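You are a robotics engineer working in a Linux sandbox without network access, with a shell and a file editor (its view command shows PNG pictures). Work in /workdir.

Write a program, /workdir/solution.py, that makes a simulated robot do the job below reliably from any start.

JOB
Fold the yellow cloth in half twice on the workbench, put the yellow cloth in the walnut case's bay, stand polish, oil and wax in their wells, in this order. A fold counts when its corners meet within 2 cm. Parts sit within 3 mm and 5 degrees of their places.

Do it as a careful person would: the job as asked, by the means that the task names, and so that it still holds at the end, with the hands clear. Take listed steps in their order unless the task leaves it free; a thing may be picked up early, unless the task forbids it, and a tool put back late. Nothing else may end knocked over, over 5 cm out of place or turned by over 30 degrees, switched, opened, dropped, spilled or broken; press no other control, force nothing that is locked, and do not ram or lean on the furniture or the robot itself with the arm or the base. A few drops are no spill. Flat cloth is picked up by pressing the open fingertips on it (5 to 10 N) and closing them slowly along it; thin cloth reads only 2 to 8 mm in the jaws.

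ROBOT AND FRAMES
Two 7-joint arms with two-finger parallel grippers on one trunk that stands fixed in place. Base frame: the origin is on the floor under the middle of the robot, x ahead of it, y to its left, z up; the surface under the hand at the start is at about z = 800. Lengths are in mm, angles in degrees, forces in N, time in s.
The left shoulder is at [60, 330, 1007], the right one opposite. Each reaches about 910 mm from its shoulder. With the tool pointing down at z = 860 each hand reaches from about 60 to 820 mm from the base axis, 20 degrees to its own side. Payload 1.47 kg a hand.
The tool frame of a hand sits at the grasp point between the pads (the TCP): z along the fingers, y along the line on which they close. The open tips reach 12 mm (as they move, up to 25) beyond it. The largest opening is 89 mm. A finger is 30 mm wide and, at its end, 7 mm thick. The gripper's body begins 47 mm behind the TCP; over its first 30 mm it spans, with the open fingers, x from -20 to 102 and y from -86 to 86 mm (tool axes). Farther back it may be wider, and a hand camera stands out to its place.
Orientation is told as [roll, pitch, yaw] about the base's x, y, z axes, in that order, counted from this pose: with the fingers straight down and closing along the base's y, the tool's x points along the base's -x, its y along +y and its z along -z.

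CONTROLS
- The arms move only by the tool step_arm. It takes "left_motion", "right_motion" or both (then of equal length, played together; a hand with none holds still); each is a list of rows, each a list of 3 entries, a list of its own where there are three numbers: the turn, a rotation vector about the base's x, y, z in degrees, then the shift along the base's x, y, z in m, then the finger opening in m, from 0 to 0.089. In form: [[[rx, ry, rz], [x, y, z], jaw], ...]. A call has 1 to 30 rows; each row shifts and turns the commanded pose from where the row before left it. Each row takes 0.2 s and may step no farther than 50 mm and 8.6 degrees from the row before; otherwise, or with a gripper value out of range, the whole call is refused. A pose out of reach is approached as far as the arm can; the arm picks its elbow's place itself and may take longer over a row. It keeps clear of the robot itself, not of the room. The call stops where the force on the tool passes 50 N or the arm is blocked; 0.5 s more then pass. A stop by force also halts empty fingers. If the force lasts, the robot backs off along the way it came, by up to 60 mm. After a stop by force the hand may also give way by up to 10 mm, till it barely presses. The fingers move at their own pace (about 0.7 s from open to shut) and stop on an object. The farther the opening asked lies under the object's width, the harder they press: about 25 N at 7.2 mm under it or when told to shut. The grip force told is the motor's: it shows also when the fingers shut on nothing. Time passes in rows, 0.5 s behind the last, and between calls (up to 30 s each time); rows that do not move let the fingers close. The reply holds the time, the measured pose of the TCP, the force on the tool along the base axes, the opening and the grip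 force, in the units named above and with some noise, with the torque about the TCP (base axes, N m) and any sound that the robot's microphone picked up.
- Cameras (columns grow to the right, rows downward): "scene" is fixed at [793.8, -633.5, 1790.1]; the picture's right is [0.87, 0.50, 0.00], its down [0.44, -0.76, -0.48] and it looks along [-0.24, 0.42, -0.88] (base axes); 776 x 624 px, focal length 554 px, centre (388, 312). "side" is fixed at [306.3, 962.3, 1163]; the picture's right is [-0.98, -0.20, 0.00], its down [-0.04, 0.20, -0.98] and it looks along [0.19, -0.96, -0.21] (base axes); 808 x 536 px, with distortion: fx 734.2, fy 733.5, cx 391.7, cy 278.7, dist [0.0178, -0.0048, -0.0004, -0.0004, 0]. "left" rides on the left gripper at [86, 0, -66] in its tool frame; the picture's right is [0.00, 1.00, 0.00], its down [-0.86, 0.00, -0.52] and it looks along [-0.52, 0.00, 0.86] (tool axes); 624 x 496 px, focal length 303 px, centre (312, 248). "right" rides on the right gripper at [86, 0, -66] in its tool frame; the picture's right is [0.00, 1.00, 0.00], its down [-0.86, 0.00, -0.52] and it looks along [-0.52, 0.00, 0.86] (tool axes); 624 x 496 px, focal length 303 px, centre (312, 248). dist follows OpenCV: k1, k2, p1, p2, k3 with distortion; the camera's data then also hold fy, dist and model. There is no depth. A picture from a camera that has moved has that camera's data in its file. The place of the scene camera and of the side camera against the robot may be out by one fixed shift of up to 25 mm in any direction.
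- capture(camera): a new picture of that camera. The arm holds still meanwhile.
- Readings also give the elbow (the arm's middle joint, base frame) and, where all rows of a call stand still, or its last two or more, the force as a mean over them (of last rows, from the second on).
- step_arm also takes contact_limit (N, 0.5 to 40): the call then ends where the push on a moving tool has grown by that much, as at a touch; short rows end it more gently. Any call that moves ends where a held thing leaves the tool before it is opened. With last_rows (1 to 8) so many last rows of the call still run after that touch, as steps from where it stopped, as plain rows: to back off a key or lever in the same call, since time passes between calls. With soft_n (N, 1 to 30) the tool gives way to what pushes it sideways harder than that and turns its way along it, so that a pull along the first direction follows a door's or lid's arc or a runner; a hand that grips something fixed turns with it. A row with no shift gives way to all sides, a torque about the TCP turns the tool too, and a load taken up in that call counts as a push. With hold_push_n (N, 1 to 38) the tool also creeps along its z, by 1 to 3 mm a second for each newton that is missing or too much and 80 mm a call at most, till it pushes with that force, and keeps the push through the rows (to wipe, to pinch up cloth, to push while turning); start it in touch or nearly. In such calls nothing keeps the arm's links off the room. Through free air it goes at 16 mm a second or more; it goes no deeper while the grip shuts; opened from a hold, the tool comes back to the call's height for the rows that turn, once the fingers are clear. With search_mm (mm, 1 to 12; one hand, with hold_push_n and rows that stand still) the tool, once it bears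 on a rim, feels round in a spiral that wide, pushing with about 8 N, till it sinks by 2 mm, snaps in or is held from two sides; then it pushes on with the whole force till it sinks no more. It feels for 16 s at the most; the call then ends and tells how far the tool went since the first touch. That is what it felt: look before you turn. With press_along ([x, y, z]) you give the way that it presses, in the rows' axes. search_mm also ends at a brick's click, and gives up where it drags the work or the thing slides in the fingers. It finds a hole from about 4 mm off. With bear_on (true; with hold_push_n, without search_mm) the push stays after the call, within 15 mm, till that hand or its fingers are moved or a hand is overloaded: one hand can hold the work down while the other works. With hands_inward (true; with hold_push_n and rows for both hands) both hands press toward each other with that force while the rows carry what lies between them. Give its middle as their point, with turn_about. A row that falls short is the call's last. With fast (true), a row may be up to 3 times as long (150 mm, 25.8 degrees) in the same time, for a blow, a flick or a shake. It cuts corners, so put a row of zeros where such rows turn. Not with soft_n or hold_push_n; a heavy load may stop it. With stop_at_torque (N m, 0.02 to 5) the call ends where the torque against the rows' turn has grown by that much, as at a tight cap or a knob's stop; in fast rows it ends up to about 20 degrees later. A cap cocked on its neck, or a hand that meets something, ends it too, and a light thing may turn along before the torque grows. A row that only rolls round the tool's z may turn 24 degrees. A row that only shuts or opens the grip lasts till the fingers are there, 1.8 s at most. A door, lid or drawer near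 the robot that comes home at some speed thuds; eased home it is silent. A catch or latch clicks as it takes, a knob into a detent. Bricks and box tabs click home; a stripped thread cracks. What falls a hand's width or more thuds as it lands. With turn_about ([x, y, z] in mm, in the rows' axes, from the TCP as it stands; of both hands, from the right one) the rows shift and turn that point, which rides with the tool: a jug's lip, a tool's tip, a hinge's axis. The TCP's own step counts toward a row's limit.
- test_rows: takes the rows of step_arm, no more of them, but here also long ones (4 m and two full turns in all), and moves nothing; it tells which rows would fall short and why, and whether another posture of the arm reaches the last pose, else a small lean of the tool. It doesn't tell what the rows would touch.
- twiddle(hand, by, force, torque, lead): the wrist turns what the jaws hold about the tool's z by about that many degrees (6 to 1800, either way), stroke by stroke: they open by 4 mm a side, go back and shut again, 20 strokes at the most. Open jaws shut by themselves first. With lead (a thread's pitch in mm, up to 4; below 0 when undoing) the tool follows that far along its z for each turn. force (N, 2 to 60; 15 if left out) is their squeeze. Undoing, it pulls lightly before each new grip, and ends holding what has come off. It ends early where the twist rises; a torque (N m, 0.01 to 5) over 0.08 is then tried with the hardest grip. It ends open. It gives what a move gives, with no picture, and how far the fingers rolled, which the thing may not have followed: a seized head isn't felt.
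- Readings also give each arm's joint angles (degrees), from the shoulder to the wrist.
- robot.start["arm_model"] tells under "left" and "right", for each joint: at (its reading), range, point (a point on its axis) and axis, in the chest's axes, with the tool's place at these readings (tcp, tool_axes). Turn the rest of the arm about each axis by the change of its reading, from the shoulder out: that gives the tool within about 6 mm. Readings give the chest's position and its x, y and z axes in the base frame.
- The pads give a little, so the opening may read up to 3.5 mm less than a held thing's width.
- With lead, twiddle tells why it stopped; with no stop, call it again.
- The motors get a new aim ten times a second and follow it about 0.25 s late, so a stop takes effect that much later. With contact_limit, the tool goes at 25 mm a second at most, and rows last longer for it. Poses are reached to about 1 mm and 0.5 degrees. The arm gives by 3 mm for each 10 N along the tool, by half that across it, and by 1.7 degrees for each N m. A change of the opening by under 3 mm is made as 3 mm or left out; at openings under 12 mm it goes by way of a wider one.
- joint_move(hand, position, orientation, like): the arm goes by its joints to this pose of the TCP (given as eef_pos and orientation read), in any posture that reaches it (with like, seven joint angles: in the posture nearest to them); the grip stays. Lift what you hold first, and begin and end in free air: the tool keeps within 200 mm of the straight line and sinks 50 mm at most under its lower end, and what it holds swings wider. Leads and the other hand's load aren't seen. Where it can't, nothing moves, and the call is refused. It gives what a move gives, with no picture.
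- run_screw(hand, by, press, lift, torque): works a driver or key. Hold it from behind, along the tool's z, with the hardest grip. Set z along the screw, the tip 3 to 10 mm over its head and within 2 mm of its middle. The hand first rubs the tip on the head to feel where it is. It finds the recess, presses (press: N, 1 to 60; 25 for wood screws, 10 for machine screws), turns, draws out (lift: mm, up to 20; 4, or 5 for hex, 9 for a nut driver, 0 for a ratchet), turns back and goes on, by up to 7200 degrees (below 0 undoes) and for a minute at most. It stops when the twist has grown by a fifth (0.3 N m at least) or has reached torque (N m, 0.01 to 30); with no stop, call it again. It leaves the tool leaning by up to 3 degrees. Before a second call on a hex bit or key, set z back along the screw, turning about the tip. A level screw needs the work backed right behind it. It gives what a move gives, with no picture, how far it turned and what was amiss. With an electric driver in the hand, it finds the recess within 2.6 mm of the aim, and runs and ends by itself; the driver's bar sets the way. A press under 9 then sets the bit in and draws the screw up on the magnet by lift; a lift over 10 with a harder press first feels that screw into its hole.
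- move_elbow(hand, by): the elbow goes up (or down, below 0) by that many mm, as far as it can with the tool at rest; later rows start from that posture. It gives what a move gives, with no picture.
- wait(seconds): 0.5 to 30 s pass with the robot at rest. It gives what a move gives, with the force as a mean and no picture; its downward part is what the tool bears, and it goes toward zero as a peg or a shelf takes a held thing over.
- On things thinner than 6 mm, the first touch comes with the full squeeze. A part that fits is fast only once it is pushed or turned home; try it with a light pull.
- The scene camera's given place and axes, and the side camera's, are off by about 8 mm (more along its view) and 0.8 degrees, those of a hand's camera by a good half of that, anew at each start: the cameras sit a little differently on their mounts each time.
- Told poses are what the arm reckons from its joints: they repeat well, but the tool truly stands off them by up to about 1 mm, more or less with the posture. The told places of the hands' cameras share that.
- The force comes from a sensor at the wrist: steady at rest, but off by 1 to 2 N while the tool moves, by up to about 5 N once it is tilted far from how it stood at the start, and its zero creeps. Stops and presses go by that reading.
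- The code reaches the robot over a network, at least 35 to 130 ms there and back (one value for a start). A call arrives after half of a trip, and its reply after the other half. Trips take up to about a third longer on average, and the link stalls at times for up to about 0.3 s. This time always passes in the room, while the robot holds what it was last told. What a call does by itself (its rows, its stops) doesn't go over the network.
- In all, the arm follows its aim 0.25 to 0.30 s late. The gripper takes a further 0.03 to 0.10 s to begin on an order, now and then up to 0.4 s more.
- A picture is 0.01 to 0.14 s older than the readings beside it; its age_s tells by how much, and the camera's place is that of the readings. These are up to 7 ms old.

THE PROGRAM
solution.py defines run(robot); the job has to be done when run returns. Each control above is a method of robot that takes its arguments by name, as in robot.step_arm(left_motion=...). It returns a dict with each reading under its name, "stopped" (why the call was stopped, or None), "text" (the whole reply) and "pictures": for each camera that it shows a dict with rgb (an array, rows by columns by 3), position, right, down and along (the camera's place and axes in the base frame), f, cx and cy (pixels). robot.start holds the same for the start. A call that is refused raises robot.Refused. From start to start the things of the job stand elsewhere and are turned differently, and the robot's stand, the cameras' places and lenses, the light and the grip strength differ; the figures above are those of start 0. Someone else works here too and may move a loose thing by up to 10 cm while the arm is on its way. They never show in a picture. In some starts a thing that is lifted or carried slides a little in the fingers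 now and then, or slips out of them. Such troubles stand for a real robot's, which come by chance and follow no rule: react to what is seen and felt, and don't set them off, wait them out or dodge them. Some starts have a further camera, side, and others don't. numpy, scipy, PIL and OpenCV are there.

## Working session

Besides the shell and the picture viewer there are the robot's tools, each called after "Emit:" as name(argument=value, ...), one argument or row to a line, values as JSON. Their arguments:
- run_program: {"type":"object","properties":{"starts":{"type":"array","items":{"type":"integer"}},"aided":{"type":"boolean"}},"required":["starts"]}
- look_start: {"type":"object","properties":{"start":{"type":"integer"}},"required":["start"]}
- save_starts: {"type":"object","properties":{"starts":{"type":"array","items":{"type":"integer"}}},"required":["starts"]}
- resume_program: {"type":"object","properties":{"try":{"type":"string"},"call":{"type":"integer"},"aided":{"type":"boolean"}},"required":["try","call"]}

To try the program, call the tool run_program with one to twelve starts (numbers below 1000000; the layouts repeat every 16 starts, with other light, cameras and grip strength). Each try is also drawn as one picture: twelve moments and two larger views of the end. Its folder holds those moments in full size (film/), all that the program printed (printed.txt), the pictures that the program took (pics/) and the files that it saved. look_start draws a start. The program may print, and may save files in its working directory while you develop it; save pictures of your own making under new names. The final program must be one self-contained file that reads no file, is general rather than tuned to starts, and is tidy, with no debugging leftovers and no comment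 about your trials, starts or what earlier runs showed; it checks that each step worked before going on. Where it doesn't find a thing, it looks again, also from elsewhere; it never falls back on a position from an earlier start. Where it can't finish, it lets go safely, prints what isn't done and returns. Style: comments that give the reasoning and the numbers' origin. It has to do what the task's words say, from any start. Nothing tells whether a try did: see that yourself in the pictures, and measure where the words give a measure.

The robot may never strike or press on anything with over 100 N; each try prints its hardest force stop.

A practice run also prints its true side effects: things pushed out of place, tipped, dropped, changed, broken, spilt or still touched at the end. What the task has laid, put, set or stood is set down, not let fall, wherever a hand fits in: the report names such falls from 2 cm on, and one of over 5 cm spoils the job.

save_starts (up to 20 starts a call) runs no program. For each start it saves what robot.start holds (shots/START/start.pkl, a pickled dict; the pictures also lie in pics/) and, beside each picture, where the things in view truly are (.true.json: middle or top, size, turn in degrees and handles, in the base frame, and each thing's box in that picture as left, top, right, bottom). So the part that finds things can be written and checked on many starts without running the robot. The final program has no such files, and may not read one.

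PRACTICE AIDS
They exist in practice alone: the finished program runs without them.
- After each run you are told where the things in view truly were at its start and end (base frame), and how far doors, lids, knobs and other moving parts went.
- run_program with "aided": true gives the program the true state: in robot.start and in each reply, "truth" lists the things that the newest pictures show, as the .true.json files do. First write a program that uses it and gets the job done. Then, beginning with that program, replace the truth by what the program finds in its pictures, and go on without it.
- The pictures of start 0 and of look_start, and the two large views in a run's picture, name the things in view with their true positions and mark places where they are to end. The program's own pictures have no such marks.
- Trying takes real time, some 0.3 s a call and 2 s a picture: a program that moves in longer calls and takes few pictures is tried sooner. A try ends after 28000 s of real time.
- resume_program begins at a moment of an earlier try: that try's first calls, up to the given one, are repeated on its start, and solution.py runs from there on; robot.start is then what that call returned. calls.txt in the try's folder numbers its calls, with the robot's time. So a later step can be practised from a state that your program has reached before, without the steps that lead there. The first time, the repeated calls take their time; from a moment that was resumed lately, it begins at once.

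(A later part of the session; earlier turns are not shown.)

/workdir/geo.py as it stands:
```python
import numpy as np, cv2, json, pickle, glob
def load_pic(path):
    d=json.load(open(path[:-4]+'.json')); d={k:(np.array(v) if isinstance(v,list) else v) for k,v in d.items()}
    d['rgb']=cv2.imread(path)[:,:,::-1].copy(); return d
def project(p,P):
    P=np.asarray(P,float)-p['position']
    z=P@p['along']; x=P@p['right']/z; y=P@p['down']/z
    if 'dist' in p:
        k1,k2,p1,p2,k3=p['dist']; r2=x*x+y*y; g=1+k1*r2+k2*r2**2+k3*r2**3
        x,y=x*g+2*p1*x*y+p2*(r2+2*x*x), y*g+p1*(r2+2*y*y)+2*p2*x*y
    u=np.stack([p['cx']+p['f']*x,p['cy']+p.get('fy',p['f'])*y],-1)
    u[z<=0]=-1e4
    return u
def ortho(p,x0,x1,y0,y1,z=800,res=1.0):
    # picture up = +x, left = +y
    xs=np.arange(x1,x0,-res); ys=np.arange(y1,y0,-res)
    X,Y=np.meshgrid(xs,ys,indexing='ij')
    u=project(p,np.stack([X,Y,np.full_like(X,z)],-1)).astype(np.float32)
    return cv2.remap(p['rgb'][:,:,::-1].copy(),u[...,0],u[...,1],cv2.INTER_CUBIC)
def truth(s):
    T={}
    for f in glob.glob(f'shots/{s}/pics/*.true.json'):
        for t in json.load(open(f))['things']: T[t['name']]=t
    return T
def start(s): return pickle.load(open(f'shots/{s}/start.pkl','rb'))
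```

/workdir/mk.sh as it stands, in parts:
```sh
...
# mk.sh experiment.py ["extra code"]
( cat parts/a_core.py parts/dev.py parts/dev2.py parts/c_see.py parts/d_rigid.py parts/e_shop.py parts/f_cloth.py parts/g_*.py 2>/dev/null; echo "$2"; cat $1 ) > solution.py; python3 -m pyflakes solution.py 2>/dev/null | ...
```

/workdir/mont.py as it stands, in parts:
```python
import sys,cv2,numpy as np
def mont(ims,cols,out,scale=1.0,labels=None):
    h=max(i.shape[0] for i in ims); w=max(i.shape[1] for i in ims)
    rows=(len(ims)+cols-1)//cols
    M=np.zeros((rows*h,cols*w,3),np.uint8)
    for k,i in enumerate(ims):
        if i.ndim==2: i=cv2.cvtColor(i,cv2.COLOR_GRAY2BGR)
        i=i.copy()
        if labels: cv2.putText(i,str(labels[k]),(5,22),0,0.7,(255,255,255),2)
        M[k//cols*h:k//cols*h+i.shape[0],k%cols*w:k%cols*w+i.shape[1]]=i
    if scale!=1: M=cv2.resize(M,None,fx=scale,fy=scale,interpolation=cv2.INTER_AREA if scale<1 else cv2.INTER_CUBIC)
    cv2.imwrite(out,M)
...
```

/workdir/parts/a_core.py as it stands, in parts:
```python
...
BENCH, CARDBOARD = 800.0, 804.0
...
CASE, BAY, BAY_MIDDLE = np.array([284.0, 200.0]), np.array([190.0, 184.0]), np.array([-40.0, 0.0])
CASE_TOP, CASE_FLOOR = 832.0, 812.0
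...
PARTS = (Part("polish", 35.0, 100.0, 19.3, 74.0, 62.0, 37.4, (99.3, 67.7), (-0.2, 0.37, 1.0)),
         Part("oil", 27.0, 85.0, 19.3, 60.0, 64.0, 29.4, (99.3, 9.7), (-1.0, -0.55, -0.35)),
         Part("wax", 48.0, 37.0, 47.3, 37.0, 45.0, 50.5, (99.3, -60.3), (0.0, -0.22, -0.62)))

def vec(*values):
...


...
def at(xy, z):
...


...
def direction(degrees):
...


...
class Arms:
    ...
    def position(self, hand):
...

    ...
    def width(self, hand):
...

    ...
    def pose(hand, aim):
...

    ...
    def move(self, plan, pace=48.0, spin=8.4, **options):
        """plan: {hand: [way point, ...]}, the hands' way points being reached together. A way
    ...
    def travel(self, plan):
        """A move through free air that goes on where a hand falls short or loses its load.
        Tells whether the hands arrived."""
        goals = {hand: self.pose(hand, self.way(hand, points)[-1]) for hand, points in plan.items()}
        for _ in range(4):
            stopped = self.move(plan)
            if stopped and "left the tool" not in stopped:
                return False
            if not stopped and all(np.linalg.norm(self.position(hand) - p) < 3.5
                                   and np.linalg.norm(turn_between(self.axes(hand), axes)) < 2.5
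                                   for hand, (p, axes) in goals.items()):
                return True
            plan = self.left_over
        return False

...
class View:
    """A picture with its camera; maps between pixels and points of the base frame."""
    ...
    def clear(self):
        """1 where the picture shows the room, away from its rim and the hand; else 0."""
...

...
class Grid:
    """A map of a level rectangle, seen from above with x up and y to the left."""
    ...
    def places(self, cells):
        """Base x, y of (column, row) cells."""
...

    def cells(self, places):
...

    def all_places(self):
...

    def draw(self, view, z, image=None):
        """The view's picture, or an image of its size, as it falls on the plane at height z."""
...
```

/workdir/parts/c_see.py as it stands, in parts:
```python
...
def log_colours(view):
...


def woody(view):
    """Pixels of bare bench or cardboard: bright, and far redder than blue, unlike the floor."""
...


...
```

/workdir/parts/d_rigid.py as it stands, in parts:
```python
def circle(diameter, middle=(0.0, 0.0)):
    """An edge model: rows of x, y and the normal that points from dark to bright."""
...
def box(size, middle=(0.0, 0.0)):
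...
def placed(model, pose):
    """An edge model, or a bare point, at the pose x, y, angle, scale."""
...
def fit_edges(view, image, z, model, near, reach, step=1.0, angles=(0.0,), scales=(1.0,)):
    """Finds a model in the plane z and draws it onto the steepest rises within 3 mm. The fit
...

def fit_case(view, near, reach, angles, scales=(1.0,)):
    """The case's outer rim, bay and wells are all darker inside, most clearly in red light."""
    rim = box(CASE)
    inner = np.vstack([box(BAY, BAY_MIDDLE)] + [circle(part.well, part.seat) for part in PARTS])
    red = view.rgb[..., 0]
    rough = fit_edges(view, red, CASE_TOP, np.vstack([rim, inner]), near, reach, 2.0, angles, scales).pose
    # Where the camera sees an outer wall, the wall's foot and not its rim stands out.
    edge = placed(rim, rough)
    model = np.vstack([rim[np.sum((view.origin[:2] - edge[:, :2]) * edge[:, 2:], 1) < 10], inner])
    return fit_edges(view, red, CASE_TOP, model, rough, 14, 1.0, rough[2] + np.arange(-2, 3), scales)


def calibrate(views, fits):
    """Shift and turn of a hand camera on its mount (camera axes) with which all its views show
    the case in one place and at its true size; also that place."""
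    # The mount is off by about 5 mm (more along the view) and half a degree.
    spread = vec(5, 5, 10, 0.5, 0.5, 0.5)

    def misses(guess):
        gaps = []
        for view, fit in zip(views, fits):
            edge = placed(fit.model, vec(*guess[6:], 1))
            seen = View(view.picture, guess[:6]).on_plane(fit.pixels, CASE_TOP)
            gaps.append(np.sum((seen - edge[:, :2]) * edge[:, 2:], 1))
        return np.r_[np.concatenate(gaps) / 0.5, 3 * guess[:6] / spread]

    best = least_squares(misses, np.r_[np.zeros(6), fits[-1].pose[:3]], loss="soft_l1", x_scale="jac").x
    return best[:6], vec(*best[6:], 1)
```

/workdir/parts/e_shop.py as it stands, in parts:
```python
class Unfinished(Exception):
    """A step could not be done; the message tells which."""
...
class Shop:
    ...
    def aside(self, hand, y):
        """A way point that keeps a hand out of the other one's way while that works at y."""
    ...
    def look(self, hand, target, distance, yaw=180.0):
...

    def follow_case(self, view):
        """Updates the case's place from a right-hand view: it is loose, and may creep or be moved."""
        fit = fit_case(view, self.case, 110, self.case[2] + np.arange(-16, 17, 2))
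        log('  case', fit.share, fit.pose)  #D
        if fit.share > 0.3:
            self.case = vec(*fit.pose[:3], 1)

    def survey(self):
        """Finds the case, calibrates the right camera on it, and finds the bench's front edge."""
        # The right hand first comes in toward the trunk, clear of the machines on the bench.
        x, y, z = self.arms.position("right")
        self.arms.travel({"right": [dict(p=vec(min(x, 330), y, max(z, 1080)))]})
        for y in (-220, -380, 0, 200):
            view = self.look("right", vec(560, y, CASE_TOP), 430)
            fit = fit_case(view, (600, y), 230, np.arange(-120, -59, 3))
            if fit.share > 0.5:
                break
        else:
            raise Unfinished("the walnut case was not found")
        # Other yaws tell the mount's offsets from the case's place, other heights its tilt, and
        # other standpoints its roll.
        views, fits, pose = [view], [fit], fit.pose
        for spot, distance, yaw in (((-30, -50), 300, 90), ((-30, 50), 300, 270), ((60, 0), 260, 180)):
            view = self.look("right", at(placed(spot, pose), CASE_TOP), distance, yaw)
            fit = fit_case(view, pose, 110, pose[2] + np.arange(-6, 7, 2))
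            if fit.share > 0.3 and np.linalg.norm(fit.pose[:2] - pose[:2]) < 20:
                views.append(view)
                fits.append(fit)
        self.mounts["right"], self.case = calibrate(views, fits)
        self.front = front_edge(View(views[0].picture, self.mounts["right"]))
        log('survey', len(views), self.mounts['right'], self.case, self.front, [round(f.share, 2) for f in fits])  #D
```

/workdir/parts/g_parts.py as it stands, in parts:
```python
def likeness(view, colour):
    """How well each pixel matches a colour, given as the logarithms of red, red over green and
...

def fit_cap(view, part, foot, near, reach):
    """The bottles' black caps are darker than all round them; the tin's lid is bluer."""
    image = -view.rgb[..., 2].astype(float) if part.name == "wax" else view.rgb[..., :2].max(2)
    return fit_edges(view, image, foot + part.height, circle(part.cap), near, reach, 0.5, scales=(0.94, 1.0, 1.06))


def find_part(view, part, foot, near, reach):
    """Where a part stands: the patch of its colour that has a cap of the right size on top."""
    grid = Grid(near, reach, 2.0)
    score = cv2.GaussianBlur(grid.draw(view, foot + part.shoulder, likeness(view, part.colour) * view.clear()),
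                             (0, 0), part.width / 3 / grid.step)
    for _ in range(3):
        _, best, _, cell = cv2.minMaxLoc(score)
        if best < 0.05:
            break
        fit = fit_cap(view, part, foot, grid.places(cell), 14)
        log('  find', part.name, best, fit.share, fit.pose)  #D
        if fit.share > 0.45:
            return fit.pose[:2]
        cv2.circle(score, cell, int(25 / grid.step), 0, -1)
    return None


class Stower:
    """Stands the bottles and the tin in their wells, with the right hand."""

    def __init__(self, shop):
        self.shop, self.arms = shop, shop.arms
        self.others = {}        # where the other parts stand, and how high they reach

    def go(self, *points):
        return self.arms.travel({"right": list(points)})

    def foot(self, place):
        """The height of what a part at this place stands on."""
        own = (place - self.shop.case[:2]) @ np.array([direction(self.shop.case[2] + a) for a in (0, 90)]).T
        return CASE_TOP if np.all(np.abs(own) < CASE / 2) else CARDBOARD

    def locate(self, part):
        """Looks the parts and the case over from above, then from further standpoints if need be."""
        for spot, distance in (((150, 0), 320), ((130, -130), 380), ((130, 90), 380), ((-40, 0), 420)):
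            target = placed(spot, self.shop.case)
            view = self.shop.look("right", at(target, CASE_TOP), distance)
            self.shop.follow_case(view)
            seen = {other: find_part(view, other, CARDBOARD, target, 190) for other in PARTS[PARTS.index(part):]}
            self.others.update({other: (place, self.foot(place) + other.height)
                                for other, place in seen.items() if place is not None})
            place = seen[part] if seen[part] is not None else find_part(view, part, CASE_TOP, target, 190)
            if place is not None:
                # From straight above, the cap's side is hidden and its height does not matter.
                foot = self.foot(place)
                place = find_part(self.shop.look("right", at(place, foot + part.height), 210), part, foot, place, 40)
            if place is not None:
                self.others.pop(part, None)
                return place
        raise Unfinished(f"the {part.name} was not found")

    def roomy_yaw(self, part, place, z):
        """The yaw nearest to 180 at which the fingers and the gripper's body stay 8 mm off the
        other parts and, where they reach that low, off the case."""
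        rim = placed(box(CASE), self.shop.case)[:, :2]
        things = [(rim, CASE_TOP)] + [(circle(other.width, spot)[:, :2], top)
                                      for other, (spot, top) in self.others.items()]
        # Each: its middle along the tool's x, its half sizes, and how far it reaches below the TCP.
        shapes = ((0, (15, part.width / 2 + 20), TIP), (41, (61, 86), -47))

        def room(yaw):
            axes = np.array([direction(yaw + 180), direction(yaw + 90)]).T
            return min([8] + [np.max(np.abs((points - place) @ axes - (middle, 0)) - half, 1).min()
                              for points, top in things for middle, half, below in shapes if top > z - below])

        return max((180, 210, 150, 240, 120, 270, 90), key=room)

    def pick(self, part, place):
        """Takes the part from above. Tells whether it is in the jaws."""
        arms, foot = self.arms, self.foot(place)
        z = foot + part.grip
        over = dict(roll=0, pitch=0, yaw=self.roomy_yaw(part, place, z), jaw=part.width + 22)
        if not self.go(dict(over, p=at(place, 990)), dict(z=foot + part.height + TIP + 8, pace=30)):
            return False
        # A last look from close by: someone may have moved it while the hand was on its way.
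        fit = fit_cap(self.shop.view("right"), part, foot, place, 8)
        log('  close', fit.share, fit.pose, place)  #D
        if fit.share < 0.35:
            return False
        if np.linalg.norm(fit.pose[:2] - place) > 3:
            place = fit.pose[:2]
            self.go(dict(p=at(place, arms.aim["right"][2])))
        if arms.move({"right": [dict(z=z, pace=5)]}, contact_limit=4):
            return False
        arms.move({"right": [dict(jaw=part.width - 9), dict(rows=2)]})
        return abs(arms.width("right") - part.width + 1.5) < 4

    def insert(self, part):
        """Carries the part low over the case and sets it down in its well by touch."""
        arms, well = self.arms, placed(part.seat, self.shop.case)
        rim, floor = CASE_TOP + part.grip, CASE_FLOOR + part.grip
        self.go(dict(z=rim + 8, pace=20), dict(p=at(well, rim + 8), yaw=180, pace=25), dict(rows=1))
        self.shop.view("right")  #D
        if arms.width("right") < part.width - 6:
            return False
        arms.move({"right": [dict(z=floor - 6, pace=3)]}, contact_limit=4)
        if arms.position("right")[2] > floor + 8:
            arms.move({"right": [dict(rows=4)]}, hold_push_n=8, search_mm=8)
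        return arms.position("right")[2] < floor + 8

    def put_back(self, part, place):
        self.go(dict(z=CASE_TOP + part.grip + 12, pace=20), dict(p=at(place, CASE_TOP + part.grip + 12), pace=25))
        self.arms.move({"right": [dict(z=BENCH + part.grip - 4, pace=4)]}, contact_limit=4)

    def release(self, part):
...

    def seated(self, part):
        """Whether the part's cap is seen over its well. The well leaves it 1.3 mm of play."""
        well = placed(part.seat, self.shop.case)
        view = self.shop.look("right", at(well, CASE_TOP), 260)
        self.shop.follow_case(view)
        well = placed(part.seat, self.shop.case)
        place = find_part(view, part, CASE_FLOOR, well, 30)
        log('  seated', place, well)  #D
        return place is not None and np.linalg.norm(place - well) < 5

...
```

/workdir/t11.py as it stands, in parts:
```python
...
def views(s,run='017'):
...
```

View /workdir/v/a.png

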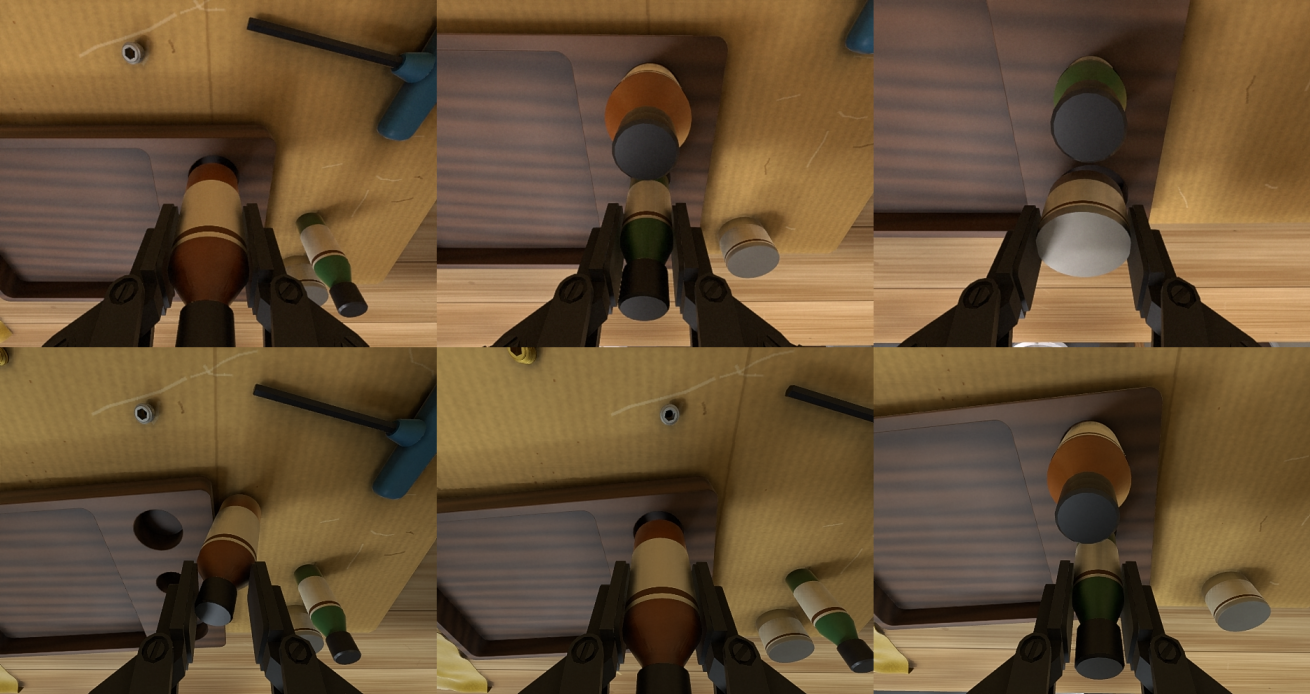

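```bash
cd /workdir; cat > t13.py <<'E'
from t11 import *
import mont
ims=[]
for s in range(100,112):
    vs,c=views(s); out=[]; t=time.time(); last=c
    for k,v in enumerate(vs[:14]):
        if v.origin[2]-800>335:
            last=fit_case(v,c,110,c[2]+np.arange(-20,21,2),(1,)).pose; continue
        if k in (2,7,12):
            part=PARTS[k//5]; w=placed(part.seat,last)
            f=fit_edges(v,v.rgb[...,0],CASE_TOP,circle(part.well),w,8,0.5); e=f.pose[:2]-w
            g=fit_edges(v,v.rgb[...,0],CASE_TOP,circle(part.well),w+(-5,35),8,0.5)
            out.append('z%d:%.2f(%.1f,%.1f) [%.2f]'%(v.origin[2]-800,f.share,*e,g.share))
            if s in (101,108): ims.append(v.rgb[:,:,::-1])
    print(s,*out)
mont.mont(ims,3,'v/a.png',0.6)
E
python3 t13.py
```

```text
100 z199:1.00(0.3,-0.4) [0.25] z185:1.00(0.4,-0.6) [0.27] z136:1.00(-1.4,-0.5) [0.42]
101 z198:1.00(0.6,-0.6) [0.30] z185:1.00(-0.5,-0.5) [0.30] z136:1.00(-0.7,-1.3) [0.45]
102 z211:1.00(0.4,1.0) [0.29] z195:1.00(-0.1,-0.2) [0.41] z147:1.00(-1.0,-4.0) [0.46]
103 z204:1.00(0.0,0.6) [0.34] z188:1.00(-0.2,-0.6) [0.39] z141:1.00(-1.2,-1.1) [0.31]
104 z206:1.00(0.6,-0.4) [0.34] z191:1.00(0.3,-0.6) [0.52] z142:1.00(0.9,-0.9) [0.51]
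105 z212:1.00(0.2,-0.5) [0.29] z189:1.00(-0.4,-1.0) [0.34] z143:1.00(-0.6,-1.7) [0.44]
106 z195:1.00(-0.9,0.6) [0.39] z180:1.00(-0.3,0.1) [0.52] z133:1.00(-0.2,-2.5) [0.27]
107 z205:1.00(0.2,-0.2) [0.36] z190:1.00(-0.2,-0.6) [0.45] z141:1.00(-0.0,-2.9) [0.45]
108 z199:1.00(-0.3,0.6) [0.27] z197:1.00(0.6,0.1) [0.30] z183:1.00(1.0,-0.7) [0.33]
109 z204:1.00(1.0,0.4) [0.34] z189:1.00(0.5,-1.0) [0.50] z219:0.84(0.0,-0.1) [0.28]
110 z203:1.00(-0.0,0.2) [0.32] z187:1.00(-0.1,0.1) [0.48] z139:1.00(-1.1,-1.2) [0.40]
111 z207:1.00(-0.3,0.3) [0.30] z190:1.00(-0.1,-0.0) [0.39] z143:1.00(-0.8,-1.9) [0.45]
```

View /workdir/v/a.png

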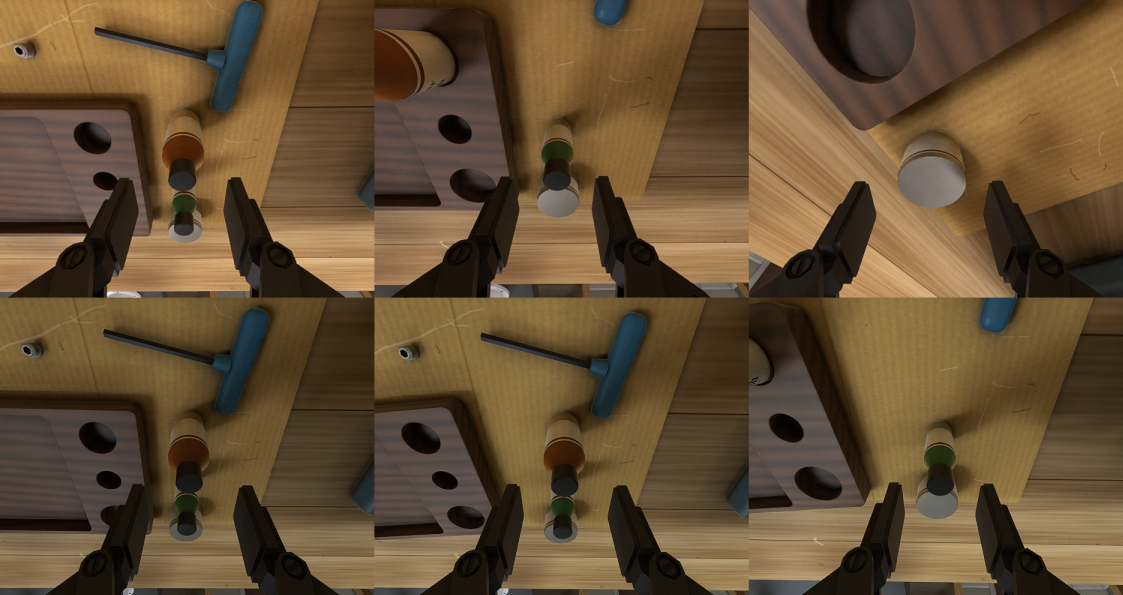

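```bash
cd /workdir; python3 - <<'E'
p='parts/g_parts.py'; s=open(p).read()
def sub(a,b,new):
    global s
    i=s.index(a); j=s.index(b,i) if b else len(s); s=s[:i]+new+s[j:]
sub('def fit_cap','def find_part','''def fit_cap(view, part, foot, near, reach):
    """The bottles' black caps are darker than all round them. The tin's bare lid mirrors the
    room: it is bluer than the cardboard, or darker."""
    red, _, blue = np.moveaxis(view.rgb.astype(float), 2, 0)
    images = (-blue, red - blue) if part.name == "wax" else (view.rgb[..., :2].max(2),)
    return max((fit_edges(view, image, foot + part.height, circle(part.cap), near, reach, 0.5,
                          scales=(0.94, 1.0, 1.06)) for image in images), key=lambda fit: fit.share)


''')
s=s.replace('for _ in range(3):\n        _, best','for _ in range(4):\n        _, best').replace('fit.share > 0.45','fit.share > 0.65')
sub('    def locate','    def roomy_yaw','''    def locate(self, part, view):
        """Finds the part in the overview, or from further standpoints, and then from right above."""
        for spot in (None, (200, 0), (150, -130), (150, 110), (-40, 0)):
            target = placed(spot or (130, 0), self.shop.case)
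            if spot:
                view = self.shop.look("right", at(target, CASE_TOP), 380)
            seen = {other: find_part(view, other, CARDBOARD, target, 190) for other in PARTS[PARTS.index(part):]}
            self.others.update({other: (place, self.foot(place) + other.height)
                                for other, place in seen.items() if place is not None})
            place = seen[part] if seen[part] is not None else find_part(view, part, CASE_TOP, target, 190)
            if place is not None:
                # From straight above, the cap's side is hidden and its height does not matter.
                foot = self.foot(place)
                place = find_part(self.shop.look("right", at(place, foot + part.height), 210), part, foot, place, 40)
            if place is not None:
                self.others.pop(part, None)
                return place
        raise Unfinished(f"the {part.name} was not found")

''')
s=s.replace('if fit.share < 0.35:\n            return False','if fit.share < 0.5:\n            return False')
sub('    def insert','    def put_back','''    def insert(self, part, feel):
        """Carries the part low over the case and sets it down in its well by touch. With `feel`
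        it feels round for the well if it meets the rim."""
        arms, well = self.arms, placed(part.seat, self.shop.case)
        rim, floor = CASE_TOP + part.grip, CASE_FLOOR + part.grip
        # From above its well the part would hide it, so the last look is taken from 65 mm aside.
        beside = well + direction(self.shop.case[2]) * 65
        self.go(dict(z=rim + 8, pace=20), dict(p=at(beside, rim + 8), yaw=180, pace=25), dict(rows=2))
        view = self.shop.view("right")
        fit = fit_edges(view, view.rgb[..., 0], CASE_TOP, circle(part.well), well, 5, 0.5)
        log('  well', fit.share, fit.pose[:2] - well)  #D
        if fit.share < 0.7:
            return False
        self.go(dict(p=at((well + fit.pose[:2]) / 2, rim + 8), pace=25), dict(rows=1))
        if not self.holds(part):
            return False
        arms.move({"right": [dict(z=floor - 6, pace=3)]}, contact_limit=4)
        if feel and arms.position("right")[2] > floor + 8:
            arms.move({"right": [dict(rows=4)]}, hold_push_n=6, search_mm=6)
        return arms.position("right")[2] < floor + 8

''')
s=s.replace("        return abs(arms.width(\"right\") - part.width + 1.5) < 4\n","        return self.holds(part)\n")
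s=s.replace("    def pick(self","    def holds(self, part):\n        return abs(self.arms.width(\"right\") - part.width + 1.5) < 4\n\n    def pick(self")
sub('    def seated',None,'''    def seated(self, part, view):
        """Whether the part's cap is seen over its well. The well leaves it 1.3 mm of play."""
        well = placed(part.seat, self.shop.case)
        place = find_part(view, part, CASE_FLOOR, well, 30)
        log('  seated', part.name, place is not None and place - well)  #D
        return place is not None and np.linalg.norm(place - well) < 5

    def stand_all(self):
        view = self.shop.overview()
        for part in PARTS:
            log('PART', part.name)  #D
            for attempt in range(7):
                place = self.locate(part, view)
                picked = self.pick(part, place)
                inserted = picked and self.insert(part, feel=attempt > 0)
                if picked and not inserted and self.holds(part):
                    self.put_back(part, place)
                self.release(part)
                view = self.shop.overview()
                if self.seated(part, view):
                    break
            else:
                raise Unfinished(f"the {part.name} does not stand in its well")
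            self.others[part] = (placed(part.seat, self.shop.case), CASE_FLOOR + part.height)
''')
open(p,'w').write(s)
p='parts/e_shop.py'; s=open(p).read()
sub('    def follow_case','    def survey','''    def overview(self):
        """A view of the whole case and the parts beside it. It also brings the case's place up to
        date: the case is loose, and may creep or be moved."""
        for distance in (350, 440, 440):
            view = self.look("right", at(placed((70, 0), self.case), CASE_TOP), distance)
            fit = fit_case(view, self.case, 120, self.case[2] + np.arange(-24, 25, 2))
            log('  case', fit.share, fit.pose)  #D
            moved = np.linalg.norm(fit.pose[:2] - self.case[:2])
            if fit.share > 0.55:
                self.case = vec(*fit.pose[:3], 1)
                if moved < 30:
                    break
        return view

''')
s=s.replace("np.arange(-120, -59, 3))","np.arange(-120, -59, 3), SCALES)").replace("np.arange(-6, 7, 2))","np.arange(-6, 7, 2), SCALES)")
s=s.replace('''        x, y, z = self.arms.position("right")
''','''        x, y, z = self.arms.position("right")
''').replace('''        for y in (-220, -380, 0, 200):''','''        # Until it is calibrated, the camera may see the case up to 4 % too large or too small.
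        scales = (0.96, 1.0, 1.04)
        for y in (-220, -380, 0, 200):''').replace('SCALES','scales')
s=s.replace("if fit.share > 0.3 and np","if fit.share > 0.5 and np")
open(p,'w').write(s)
p='parts/a_core.py'; s=open(p).read()
s=s.replace("(0.0, -0.22, -0.62)","(-0.2, -0.14, -0.45)"); open(p,'w').write(s)
E
cat > t13.py <<'E'
from t11 import *
for s in range(100,112):
    d=f'runs/017_start{s}'; fs=sorted(glob.glob(d+'/pics/*right.png'))[1:5]; vs=[View(geo.load_pic(f)) for f in fs]; sc=(0.96,1,1.04); t=time.time()
    fits=[fit_case(vs[0],(600,-220),230,np.arange(-120,-59,3),sc)]; fits+=[fit_case(v,fits[0].pose,110,fits[0].pose[2]+np.arange(-6,7,2),sc) for v in vs[1:]]
    m,c=calibrate(vs,fits); V2,c0=views(s); out=[]; t=time.time()-t
    for k,v in enumerate(V2):
        v=View(v.picture,m)
        if v.origin[2]>1135:
            f=fit_case(v,c,120,c[2]+np.arange(-24,25,2)); w=placed((130,0),f.pose)
            shares=[]
            def log(*a): shares.append('%.1f'%a[3])
            p=find_part(v,PARTS[2],804,w,190); out.append('%s%s'%(None if p is None else p.astype(int).tolist(),'/'.join(shares)))
    print(s,[round(float(f.share),2) for f in fits],m,c[:3],'%.1fs'%t,*out[:4])
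E
python3 t13.py; grep -h -A12 -i "true\|truly" runs/017_start101/printed.txt | head -5
```

```text
100 [0.87, 0.92, 0.76, 0.93] [-3.4  1.6  4.7  0.2 -0.5  0.2] [618.8 -75.7 -88.9] 2.1s None None None
101 [0.89, 1.0, 0.61, 0.92] [ 4.3  0.5  4.7  0.2 -0.1  0.4] [ 622.  -349.9  -90.6] 2.3s None None None None
102 [0.93, 0.98, 0.55, 0.93] [-0.7  4.8 -5.6 -0.1 -0.4  1.3] [ 613.1 -221.7  -90.4] 2.2s None None None None
103 [0.93, 0.96, 0.95, 0.9] [-0.5  2.4  1.   0.1 -0.6  0. ] [ 616.9 -307.9  -91. ] 1.9s None None None
104 [0.96, 1.0, 0.63, 0.89] [-2.3 -6.8 -8.6 -0.   0.3  0.2] [ 561.9 -284.6  -91.7] 2.3s None None None None
105 [0.9, 0.97, 0.96, 0.83] [ 5.1  3.7 -0.6 -0.3  0.1  0.5] [ 657.  -362.4  -91.9] 2.0s None None None
106 [0.98, 0.99, 0.96, 0.92] [ 1.7  1.2  9.6 -0.2 -0.5  0.6] [ 572.  -279.5  -90.6] 2.2s None None None None
107 [0.91, 0.99, 0.93, 0.83] [-4.   3.8  0.2  0.1  0.2  1.1] [ 625.7 -216.3  -91.8] 2.2s None None None [560, -311]
108 [0.96, 0.99, 0.96, 0.93] [-4.9 -5.9  2.1 -0.1  0.3 -0.4] [ 569.5 -357.7  -90.9] 2.2s None None None None
109 [0.88, 0.99, 0.9, 0.92] [ 5.9  0.2 -2.1 -0.1 -0.3  0.4] [ 611.5 -206.4  -93.6] 2.3s None None None None
110 [0.91, 0.99, 0.89, 0.92] [-3.2  4.5  3.1  0.1 -0.   0.4] [ 601.9 -230.8  -92.8] 2.1s [515, -421] [515, -421] [515, -421] [577, -490]
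111 [0.97, 1.0, 0.95, 0.94] [-2.7 -1.1 -3.4 -0.  -0.   0.7] [ 558. -250.  -92.] 2.0s None None None None
```

```bash
cd /workdir; cat > t13.py <<'E'
from t11 import *
import t11
def log(*a): print('   ',*[np.round(x,2) if not isinstance(x,str) else x for x in a])
t11.log=log
for s in (100,101,110):
    V2,c=views(s); v=[v for v in V2 if v.origin[2]>1135][2]
    w=placed((130,0),vec(*c[:3],1)); print(s,w); find_part(v,PARTS[2],804,w,190)
    G=Grid(w,190); L=log_colours(v); red,green,blue=np.moveaxis(L,2,0); own=np.dstack([red,red-green,red-blue]); own-=np.median(own[woody(v)],0)
    d=G.draw(v,841,own)
    for name,q in (('tin',(195,-78)),('card',(240,30)),('case',(60,30)),('bay',(-30,0)),('bench',(100,-140))):
        k=G.cells(placed(q,vec(*c[:3],1))).astype(int); print(name,'%.2f %.2f %.2f'%tuple(d[k[1],k[0]]))
E
python3 t13.py
```

```text
100 [ 621.3 -205.8]
      find wax 0.78 0.34 [558.9 -72.2   0.    1.1]
      find wax 0.77 0.31 [559.  -72.4   0.    1.1]
      find wax 0.77 0.33 [ 560.5 -109.8   -0.     1.1]
      find wax 0.77 0.33 [553.1 -46.4   0.    1. ]
tin -0.03 -0.21 -0.54
card 0.00 0.02 0.19
case -0.59 0.00 -0.22
bay -0.51 -0.07 -0.36
bench 0.16 -0.05 -0.10
101 [ 620.6 -479.9]
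      find wax 0.79 0.49 [ 561.9 -375.6   -0.     1. ]
      find wax 0.79 0.41 [ 562.5 -331.8   -0.     1.1]
      find wax 0.78 0.51 [ 563.5 -325.    -0.     1.1]
      find wax 0.77 0.41 [ 562.2 -288.2    0.     1. ]
tin -0.13 -0.20 -0.52
card -0.04 0.02 0.19
case -0.47 0.04 -0.18
bay -0.49 -0.06 -0.35
bench 0.10 -0.05 -0.11
110 [ 595.5 -360.6]
      find wax 0.64 0.97 [ 516.1 -421.8    0.     1. ]
tin 0.04 -0.21 -0.58
card -0.03 0.02 0.16
case -0.62 0.04 -0.19
bay 0.11 -0.04 0.39
bench 0.12 -0.01 -0.05
```

```bash
cd /workdir; python3 - <<'E'
p='parts/g_parts.py'; s=open(p).read()
def sub(a,b,new):
    global s
    i=s.index(a); j=s.index(b,i) if b else len(s); s=s[:i]+new+s[j:]
sub('def find_part','class Stower','''def on_case(places, case, size=CASE, middle=(0.0, 0.0)):
    """Which places lie within a rectangle of the case's own frame."""
    own = (places - case[:2]) @ np.array([direction(case[2]), direction(case[2] + 90)]).T
    return np.all(np.abs(own - middle) < size / 2, -1)


def find_part(view, part, foot, near, reach, case):
    """Where a part stands: the patch of its colour that has a cap of the right size on top."""
    grid = Grid(near, reach, 2.0)
    score = grid.draw(view, foot + part.shoulder, likeness(view, part.colour) * view.clear())
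    score = cv2.GaussianBlur(score, (0, 0), part.width / 3 / grid.step)
    score *= on_case(grid.all_places(), case, CASE + 30) == (foot > CARDBOARD)
    for _ in range(4):
        _, best, _, cell = cv2.minMaxLoc(score)
        if best < 0.04:
            break
        fit = fit_cap(view, part, foot, grid.places(cell), 14)
        log('  find', part.name, best, fit.share, fit.pose)  #D
        if fit.share > 0.65:
            return fit.pose[:2]
        cv2.circle(score, cell, int(25 / grid.step), 0, -1)
    return None


''')
sub('    def foot(','    def locate','''    def foot(self, place):
        """The height of what a part at this place stands on."""
        case = self.shop.case
        if on_case(place, case, BAY, BAY_MIDDLE) or any(np.linalg.norm(place - placed(part.seat, case)) < 4
                                                        for part in PARTS):
            return CASE_FLOOR
        return CASE_TOP if on_case(place, case) else CARDBOARD

    def find(self, view, part, foot, near, reach):
        return find_part(view, part, foot, near, reach, self.shop.case)

''')
s=s.replace("find_part(view, other, CARDBOARD","self.find(view, other, CARDBOARD").replace("else find_part(view, part, CASE_TOP","else self.find(view, part, CASE_TOP").replace("place = find_part(self.shop.look","place = self.find(self.shop.look").replace("place = find_part(view, part, CASE_FLOOR","place = self.find(view, part, CASE_FLOOR")
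s=s.replace("if self.seated(part, view):","if inserted and self.seated(part, view):")
open(p,'w').write(s)
E
cat > t13.py <<'E'
from t11 import *
import t11
for s in range(100,112):
    V2,c=views(s); out=[]
    for k,v in enumerate(V2[:17]):
        if v.origin[2]>1085:
            f=fit_case(v,c,120,c[2]+np.arange(-24,25,2)); 
            if f.share>0.55: c=vec(*f.pose[:3],1)
            w=placed((130,0),c)
            r=''
            for part in PARTS:
                p=find_part(v,part,804,w,190,c); well=placed(part.seat,c); q=find_part(v,part,812,well,30,c)
                r+=('c' if p is not None else '')+('w%.0f'%np.linalg.norm(q-well) if q is not None else '')+','
            out.append('%d:%s'%(k,r))
    print(s,*out)
E
python3 t13.py
```

```text
100 0:c,c,c, 1:c,c,c, 4:w1,c,c, 5:w1,c,c, 6:,c,c, 9:w1,w1,c, 10:w1,w0,c, 14:,,w7,
101 0:c,c,c, 1:c,c,c, 4:w0,c,c, 5:w1,c,c, 6:w1,c,c, 9:w0,w1,cw5, 10:w1,w1,c, 14:,w7,w8, 15:w1,w1,,
102 0:c,c,c, 1:c,c,c, 4:w1,c,c, 5:w1,c,c, 6:,c,c, 9:w1,w1,c, 10:w1,w0,c, 14:,w1,w2, 15:w6,w7,w6, 16:,w7,w5,
103 0:c,c,c, 1:c,c,c, 4:w1,c,c, 5:w2,c,c, 6:w1,c,c, 9:w1,w1,c, 10:w2,w1,c, 14:,w1,w2,
104 0:c,c,c, 1:c,c,c, 4:w1,c,c, 5:w2,c,c, 6:w2,c,c, 9:w1,w2,c, 10:w2,w2,c, 14:,w9,w9, 15:w5,w5,, 16:,w5,w7,
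105 0:c,c,c, 1:c,c,c, 4:w2,c,c, 5:w2,c,c, 6:,c,c, 9:w2,w1,c, 10:w2,w1,c, 14:,w5,w6,
106 0:c,c,c, 1:c,c,c, 5:w2,c,c, 6:w9,c,c, 10:w2,w1,c, 15:w5,w6,,
107 0:c,c,c, 1:c,c,c, 4:w1,c,c, 5:w1,c,c, 6:w1,c,cw42, 9:w1,w0,c, 10:w1,w0,c, 14:,w8,w7, 15:w6,w7,w6,
108 0:c,c,c, 1:c,c,c, 4:c,c,c, 5:c,c,c, 6:c,c,c, 9:w1,c,, 10:w1,c,c, 11:w1,c,c, 14:w1,w1,c, 15:w1,w1,c,
109 0:c,c,c, 1:c,c,c, 4:w1,c,c, 5:w1,c,c, 6:w23,c,c, 9:w1,w1,c, 10:w1,w1,c, 11:w1,w1,c, 14:w1,w1,c, 15:w1,w2,c,
110 0:c,c,c, 1:c,c,c, 4:w1,c,c, 5:w1,c,c, 6:w7,c,c, 9:w1,w1,c, 10:w1,w1,c, 13:,,c, 14:w1,w1,c,
111 0:c,c,c, 1:c,c,c, 4:w1,c,c, 5:w1,c,c, 6:w1,c,c, 9:w1,w1,c, 10:w1,w1,c, 14:,w2,w2, 15:w7,w7,w6,
```

```bash
cd /workdir; cat > t13.py <<'E'
from t11 import *
import mont
ims=[]
for s,ks in ((104,(15,)),(107,(15,))):
    vs,c=views(s)
    for k in ks:
        v=vs[k]; f=fit_case(v,c,110,c[2]+np.arange(-20,21,2),(1,)); print(f.share,f.pose-c)
        G=Grid(c[:2]+(0,-10),(130,170),0.5); im=G.draw(v,CASE_TOP)[:,:,::-1].copy()
        im=np.clip(im.astype(float)*1.8,0,255).astype(np.uint8)
        for q in G.cells(placed(f.model,f.pose)[:,:2]): cv2.circle(im,tuple(q.astype(int)),1,(255,0,255),-1)
        ims.append(im)
mont.mont(ims,2,'v/a.png',0.9)
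E
python3 t13.py
```

```text
0.6359712230215827 [10.5 -5.   0.3 -0. ]
0.6633093525179856 [-1.1 -6.6 -0.6 -0. ]
```

View /workdir/v/a.png

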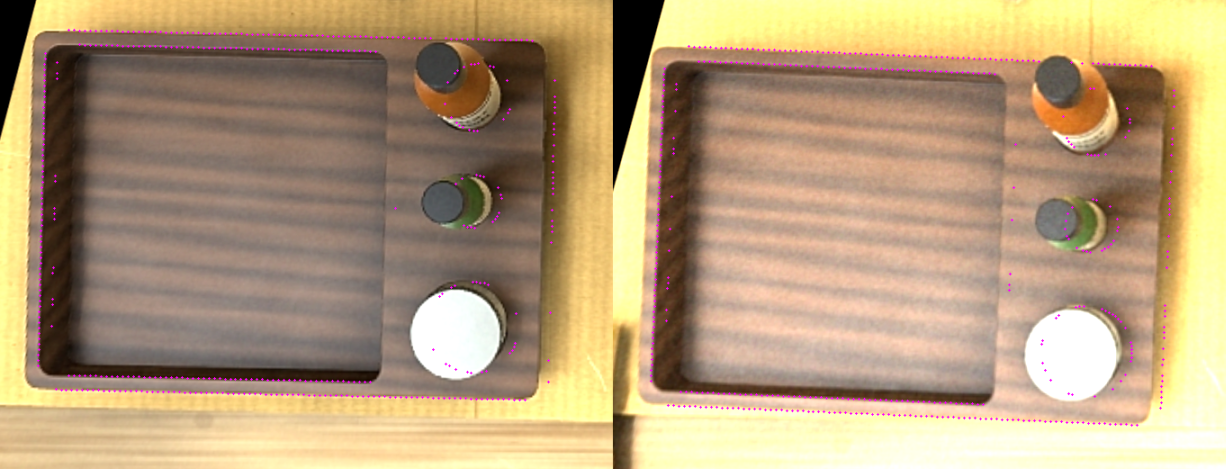

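```bash
cd /workdir; cat > t13.py <<'E'
from t11 import *
import mont
vs,c=views(107); v=vs[15]; print(v.origin,c)
red=v.rgb[...,0]; rim=box(CASE); inner=box(BAY,BAY_MIDDLE)
for dy in (0,-6.6):
    f=fit_edges(v,red,832,np.vstack([rim,inner]),c[:2]+(-1,dy),1.5,1.0,(c[2]-.6,)); print(f.share,f.pose-c,len(f.model))
G=Grid(c[:2]+(0,-10),(130,170),1); im=G.draw(v,CASE_TOP)[:,:,::-1].copy(); cl=G.draw(v,832,v.clear())
im[cl<0.5]//=3
d=cv2.GaussianBlur(G.draw(v,832,(red/np.percentile(red,75)).astype(np.float32)),(0,0),1)
print(np.round(d[110,18:50]*100).astype(int)); print(np.round(d[110,290:325]*100).astype(int))
mont.mont([im],1,'v/a.png',2)
E
python3 t13.py
```

```text
[ 619.1 -366.4 1152.2] [ 625.7 -216.3  -91.8    1. ]
0.8599221789883269 [-0.8  0.4 -0.6 -0. ] 442
0.7538461538461538 [-1.  -6.5 -0.6 -0. ] 392
[74 65 60 59 59 57 54 46 37 31 29 29 28 27 25 23 22 21 20 20 20 20 19 19 21 22 23 24 26 28 31 33]
[35 34 34 35 36 37 37 38 38 39 40 41 42 41 39 37 37 38 40 42 44 46 48 51 54 58 61 64 68 71 74 77 80 81 82]
```

View /workdir/v/a.png

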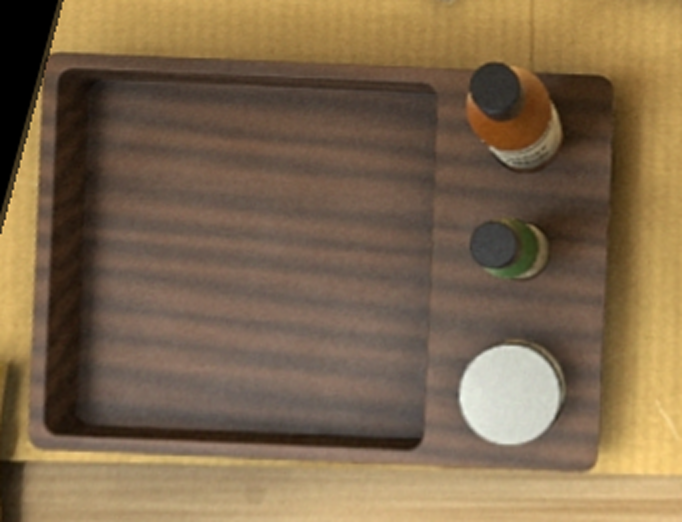

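```bash
cd /workdir; cat > t13.py <<'E'
from t11 import *
import t11
src=open('parts/d_rigid.py').read(); src=src[src.index('def fit_case'):src.index('def calibrate')]
D={s:views(s) for s in (101,102,104,106,107,110,111)}
for w in ((1,0,-1),(1,1,-2),(1,1,-1.5)):
  exec(src.replace('view.rgb[..., 0]','view.rgb @ vec%s'%str(w)),t11.__dict__); print(w)
  for s,(vs,c) in D.items():
    out=[]
    for k,v in enumerate(vs[:20]):
        if v.origin[2]<1135: continue
        f=t11.fit_case(v,c,110,c[2]+np.arange(-20,21,2),(1,)); e=f.pose-c
        out.append('%.2f(%.1f,%.1f,%.1f)'%(f.share,*e[:3]))
    print(s,*out)
E
python3 t13.py
```

```text
(1, 0, -1)
101 0.83(0.6,0.3,-0.1) 0.78(0.8,0.2,0.1) 0.71(0.6,0.8,0.1) 0.66(5.5,-0.7,0.9) 0.63(5.8,-0.4,0.9)
102 0.82(2.6,0.1,-0.1) 0.73(9.1,2.2,0.4) 0.69(9.0,2.3,0.4) 0.65(5.7,-0.7,0.8) 0.67(5.7,-0.9,0.8)
104 0.71(3.2,1.8,-0.7) 0.67(3.3,1.8,-0.6) 0.61(3.4,1.7,-0.6) 0.59(10.8,2.9,0.3) 0.60(10.3,2.6,0.2)
106 0.74(2.1,-0.5,-0.2) 0.72(1.3,-0.1,0.0) 0.65(2.0,-0.4,0.0) 0.60(1.6,1.1,-0.0) 0.61(1.5,1.3,-0.0)
107 0.75(1.2,0.3,-0.1) 0.67(1.4,0.4,-0.0) 0.65(1.2,0.8,0.0) 0.54(-0.6,0.6,-0.7) 0.55(-0.7,0.8,-0.7)
110 0.84(1.1,-0.2,-0.1) 0.76(0.8,-0.0,0.0) 0.72(0.3,-1.0,-0.2) 0.71(0.6,-0.9,-0.2) 0.70(0.3,-0.7,-0.1)
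111 0.82(2.1,0.1,-0.1) 0.73(1.9,0.1,-0.1) 0.67(2.0,1.5,-0.0) 0.66(1.7,1.7,-0.0) 0.64(1.8,2.0,-0.1)
(1, 1, -2)
101 0.80(0.6,0.3,-0.1) 0.75(0.9,0.2,0.0) 0.68(0.5,0.8,0.1) 0.63(5.5,-0.7,1.0) 0.60(5.8,-0.5,0.9)
102 0.83(2.6,0.1,-0.1) 0.73(9.2,2.1,0.3) 0.62(9.4,2.1,0.3) 0.64(5.7,-0.8,0.8) 0.68(5.7,-1.2,0.8)
104 0.69(3.3,1.7,-0.7) 0.61(3.3,1.8,-0.6) 0.58(3.3,1.7,-0.7) 0.59(10.8,2.6,0.3) 0.58(10.3,2.6,0.2)
106 0.73(2.1,-0.4,-0.2) 0.71(1.3,-0.1,0.0) 0.58(2.1,-0.5,-0.0) 0.58(1.6,1.1,-0.0) 0.60(1.5,1.3,-0.0)
107 0.73(1.2,0.3,-0.1) 0.66(1.4,0.3,-0.0) 0.63(1.2,0.7,0.0) 0.53(-0.8,0.6,-0.8) 0.54(-0.9,0.7,-0.8)
110 0.81(1.1,-0.2,-0.1) 0.73(0.8,-0.1,0.0) 0.70(0.3,-1.0,-0.2) 0.69(0.5,-0.9,-0.2) 0.67(0.3,-0.7,-0.2)
111 0.81(2.1,0.1,-0.1) 0.72(1.9,0.1,-0.1) 0.64(2.0,1.4,-0.0) 0.66(1.7,1.6,-0.1) 0.64(1.8,1.9,-0.1)
(1, 1, -1.5)
101 1.00(0.2,0.0,0.1) 0.92(0.5,-0.2,0.1) 0.85(0.4,0.2,0.1) 0.78(5.3,-1.2,0.9) 0.78(5.6,-1.3,0.8)
102 0.91(2.3,-0.1,-0.0) 0.85(8.9,1.9,0.4) 0.82(8.8,2.0,0.4) 0.75(5.6,-1.5,0.8) 0.80(5.5,-1.6,0.8)
104 0.91(2.8,1.5,-0.5) 0.86(2.9,1.6,-0.5) 0.81(2.9,1.5,-0.5) 0.77(10.6,1.9,0.3) 0.74(10.1,2.4,0.3)
106 0.90(1.8,-0.7,-0.2) 0.86(1.2,-0.8,0.0) 0.81(1.5,-0.7,0.0) 0.74(1.4,0.1,-0.1) 0.73(1.3,0.2,-0.1)
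107 0.89(0.9,-0.1,-0.0) 0.84(1.1,0.0,0.0) 0.78(1.0,0.5,0.0) 0.64(-1.0,-6.4,-0.6) 0.63(-1.1,-6.1,-0.5)
110 0.91(0.8,-0.3,0.0) 0.84(0.6,-0.2,0.1) 0.80(0.0,-1.2,-0.2) 0.80(0.3,-1.2,-0.2) 0.80(0.0,-0.9,-0.2)
111 0.92(1.8,-0.1,-0.0) 0.85(1.5,-0.1,0.0) 0.80(1.5,1.2,0.0) 0.72(1.5,1.0,-0.0) 0.73(1.6,1.1,-0.1)
```

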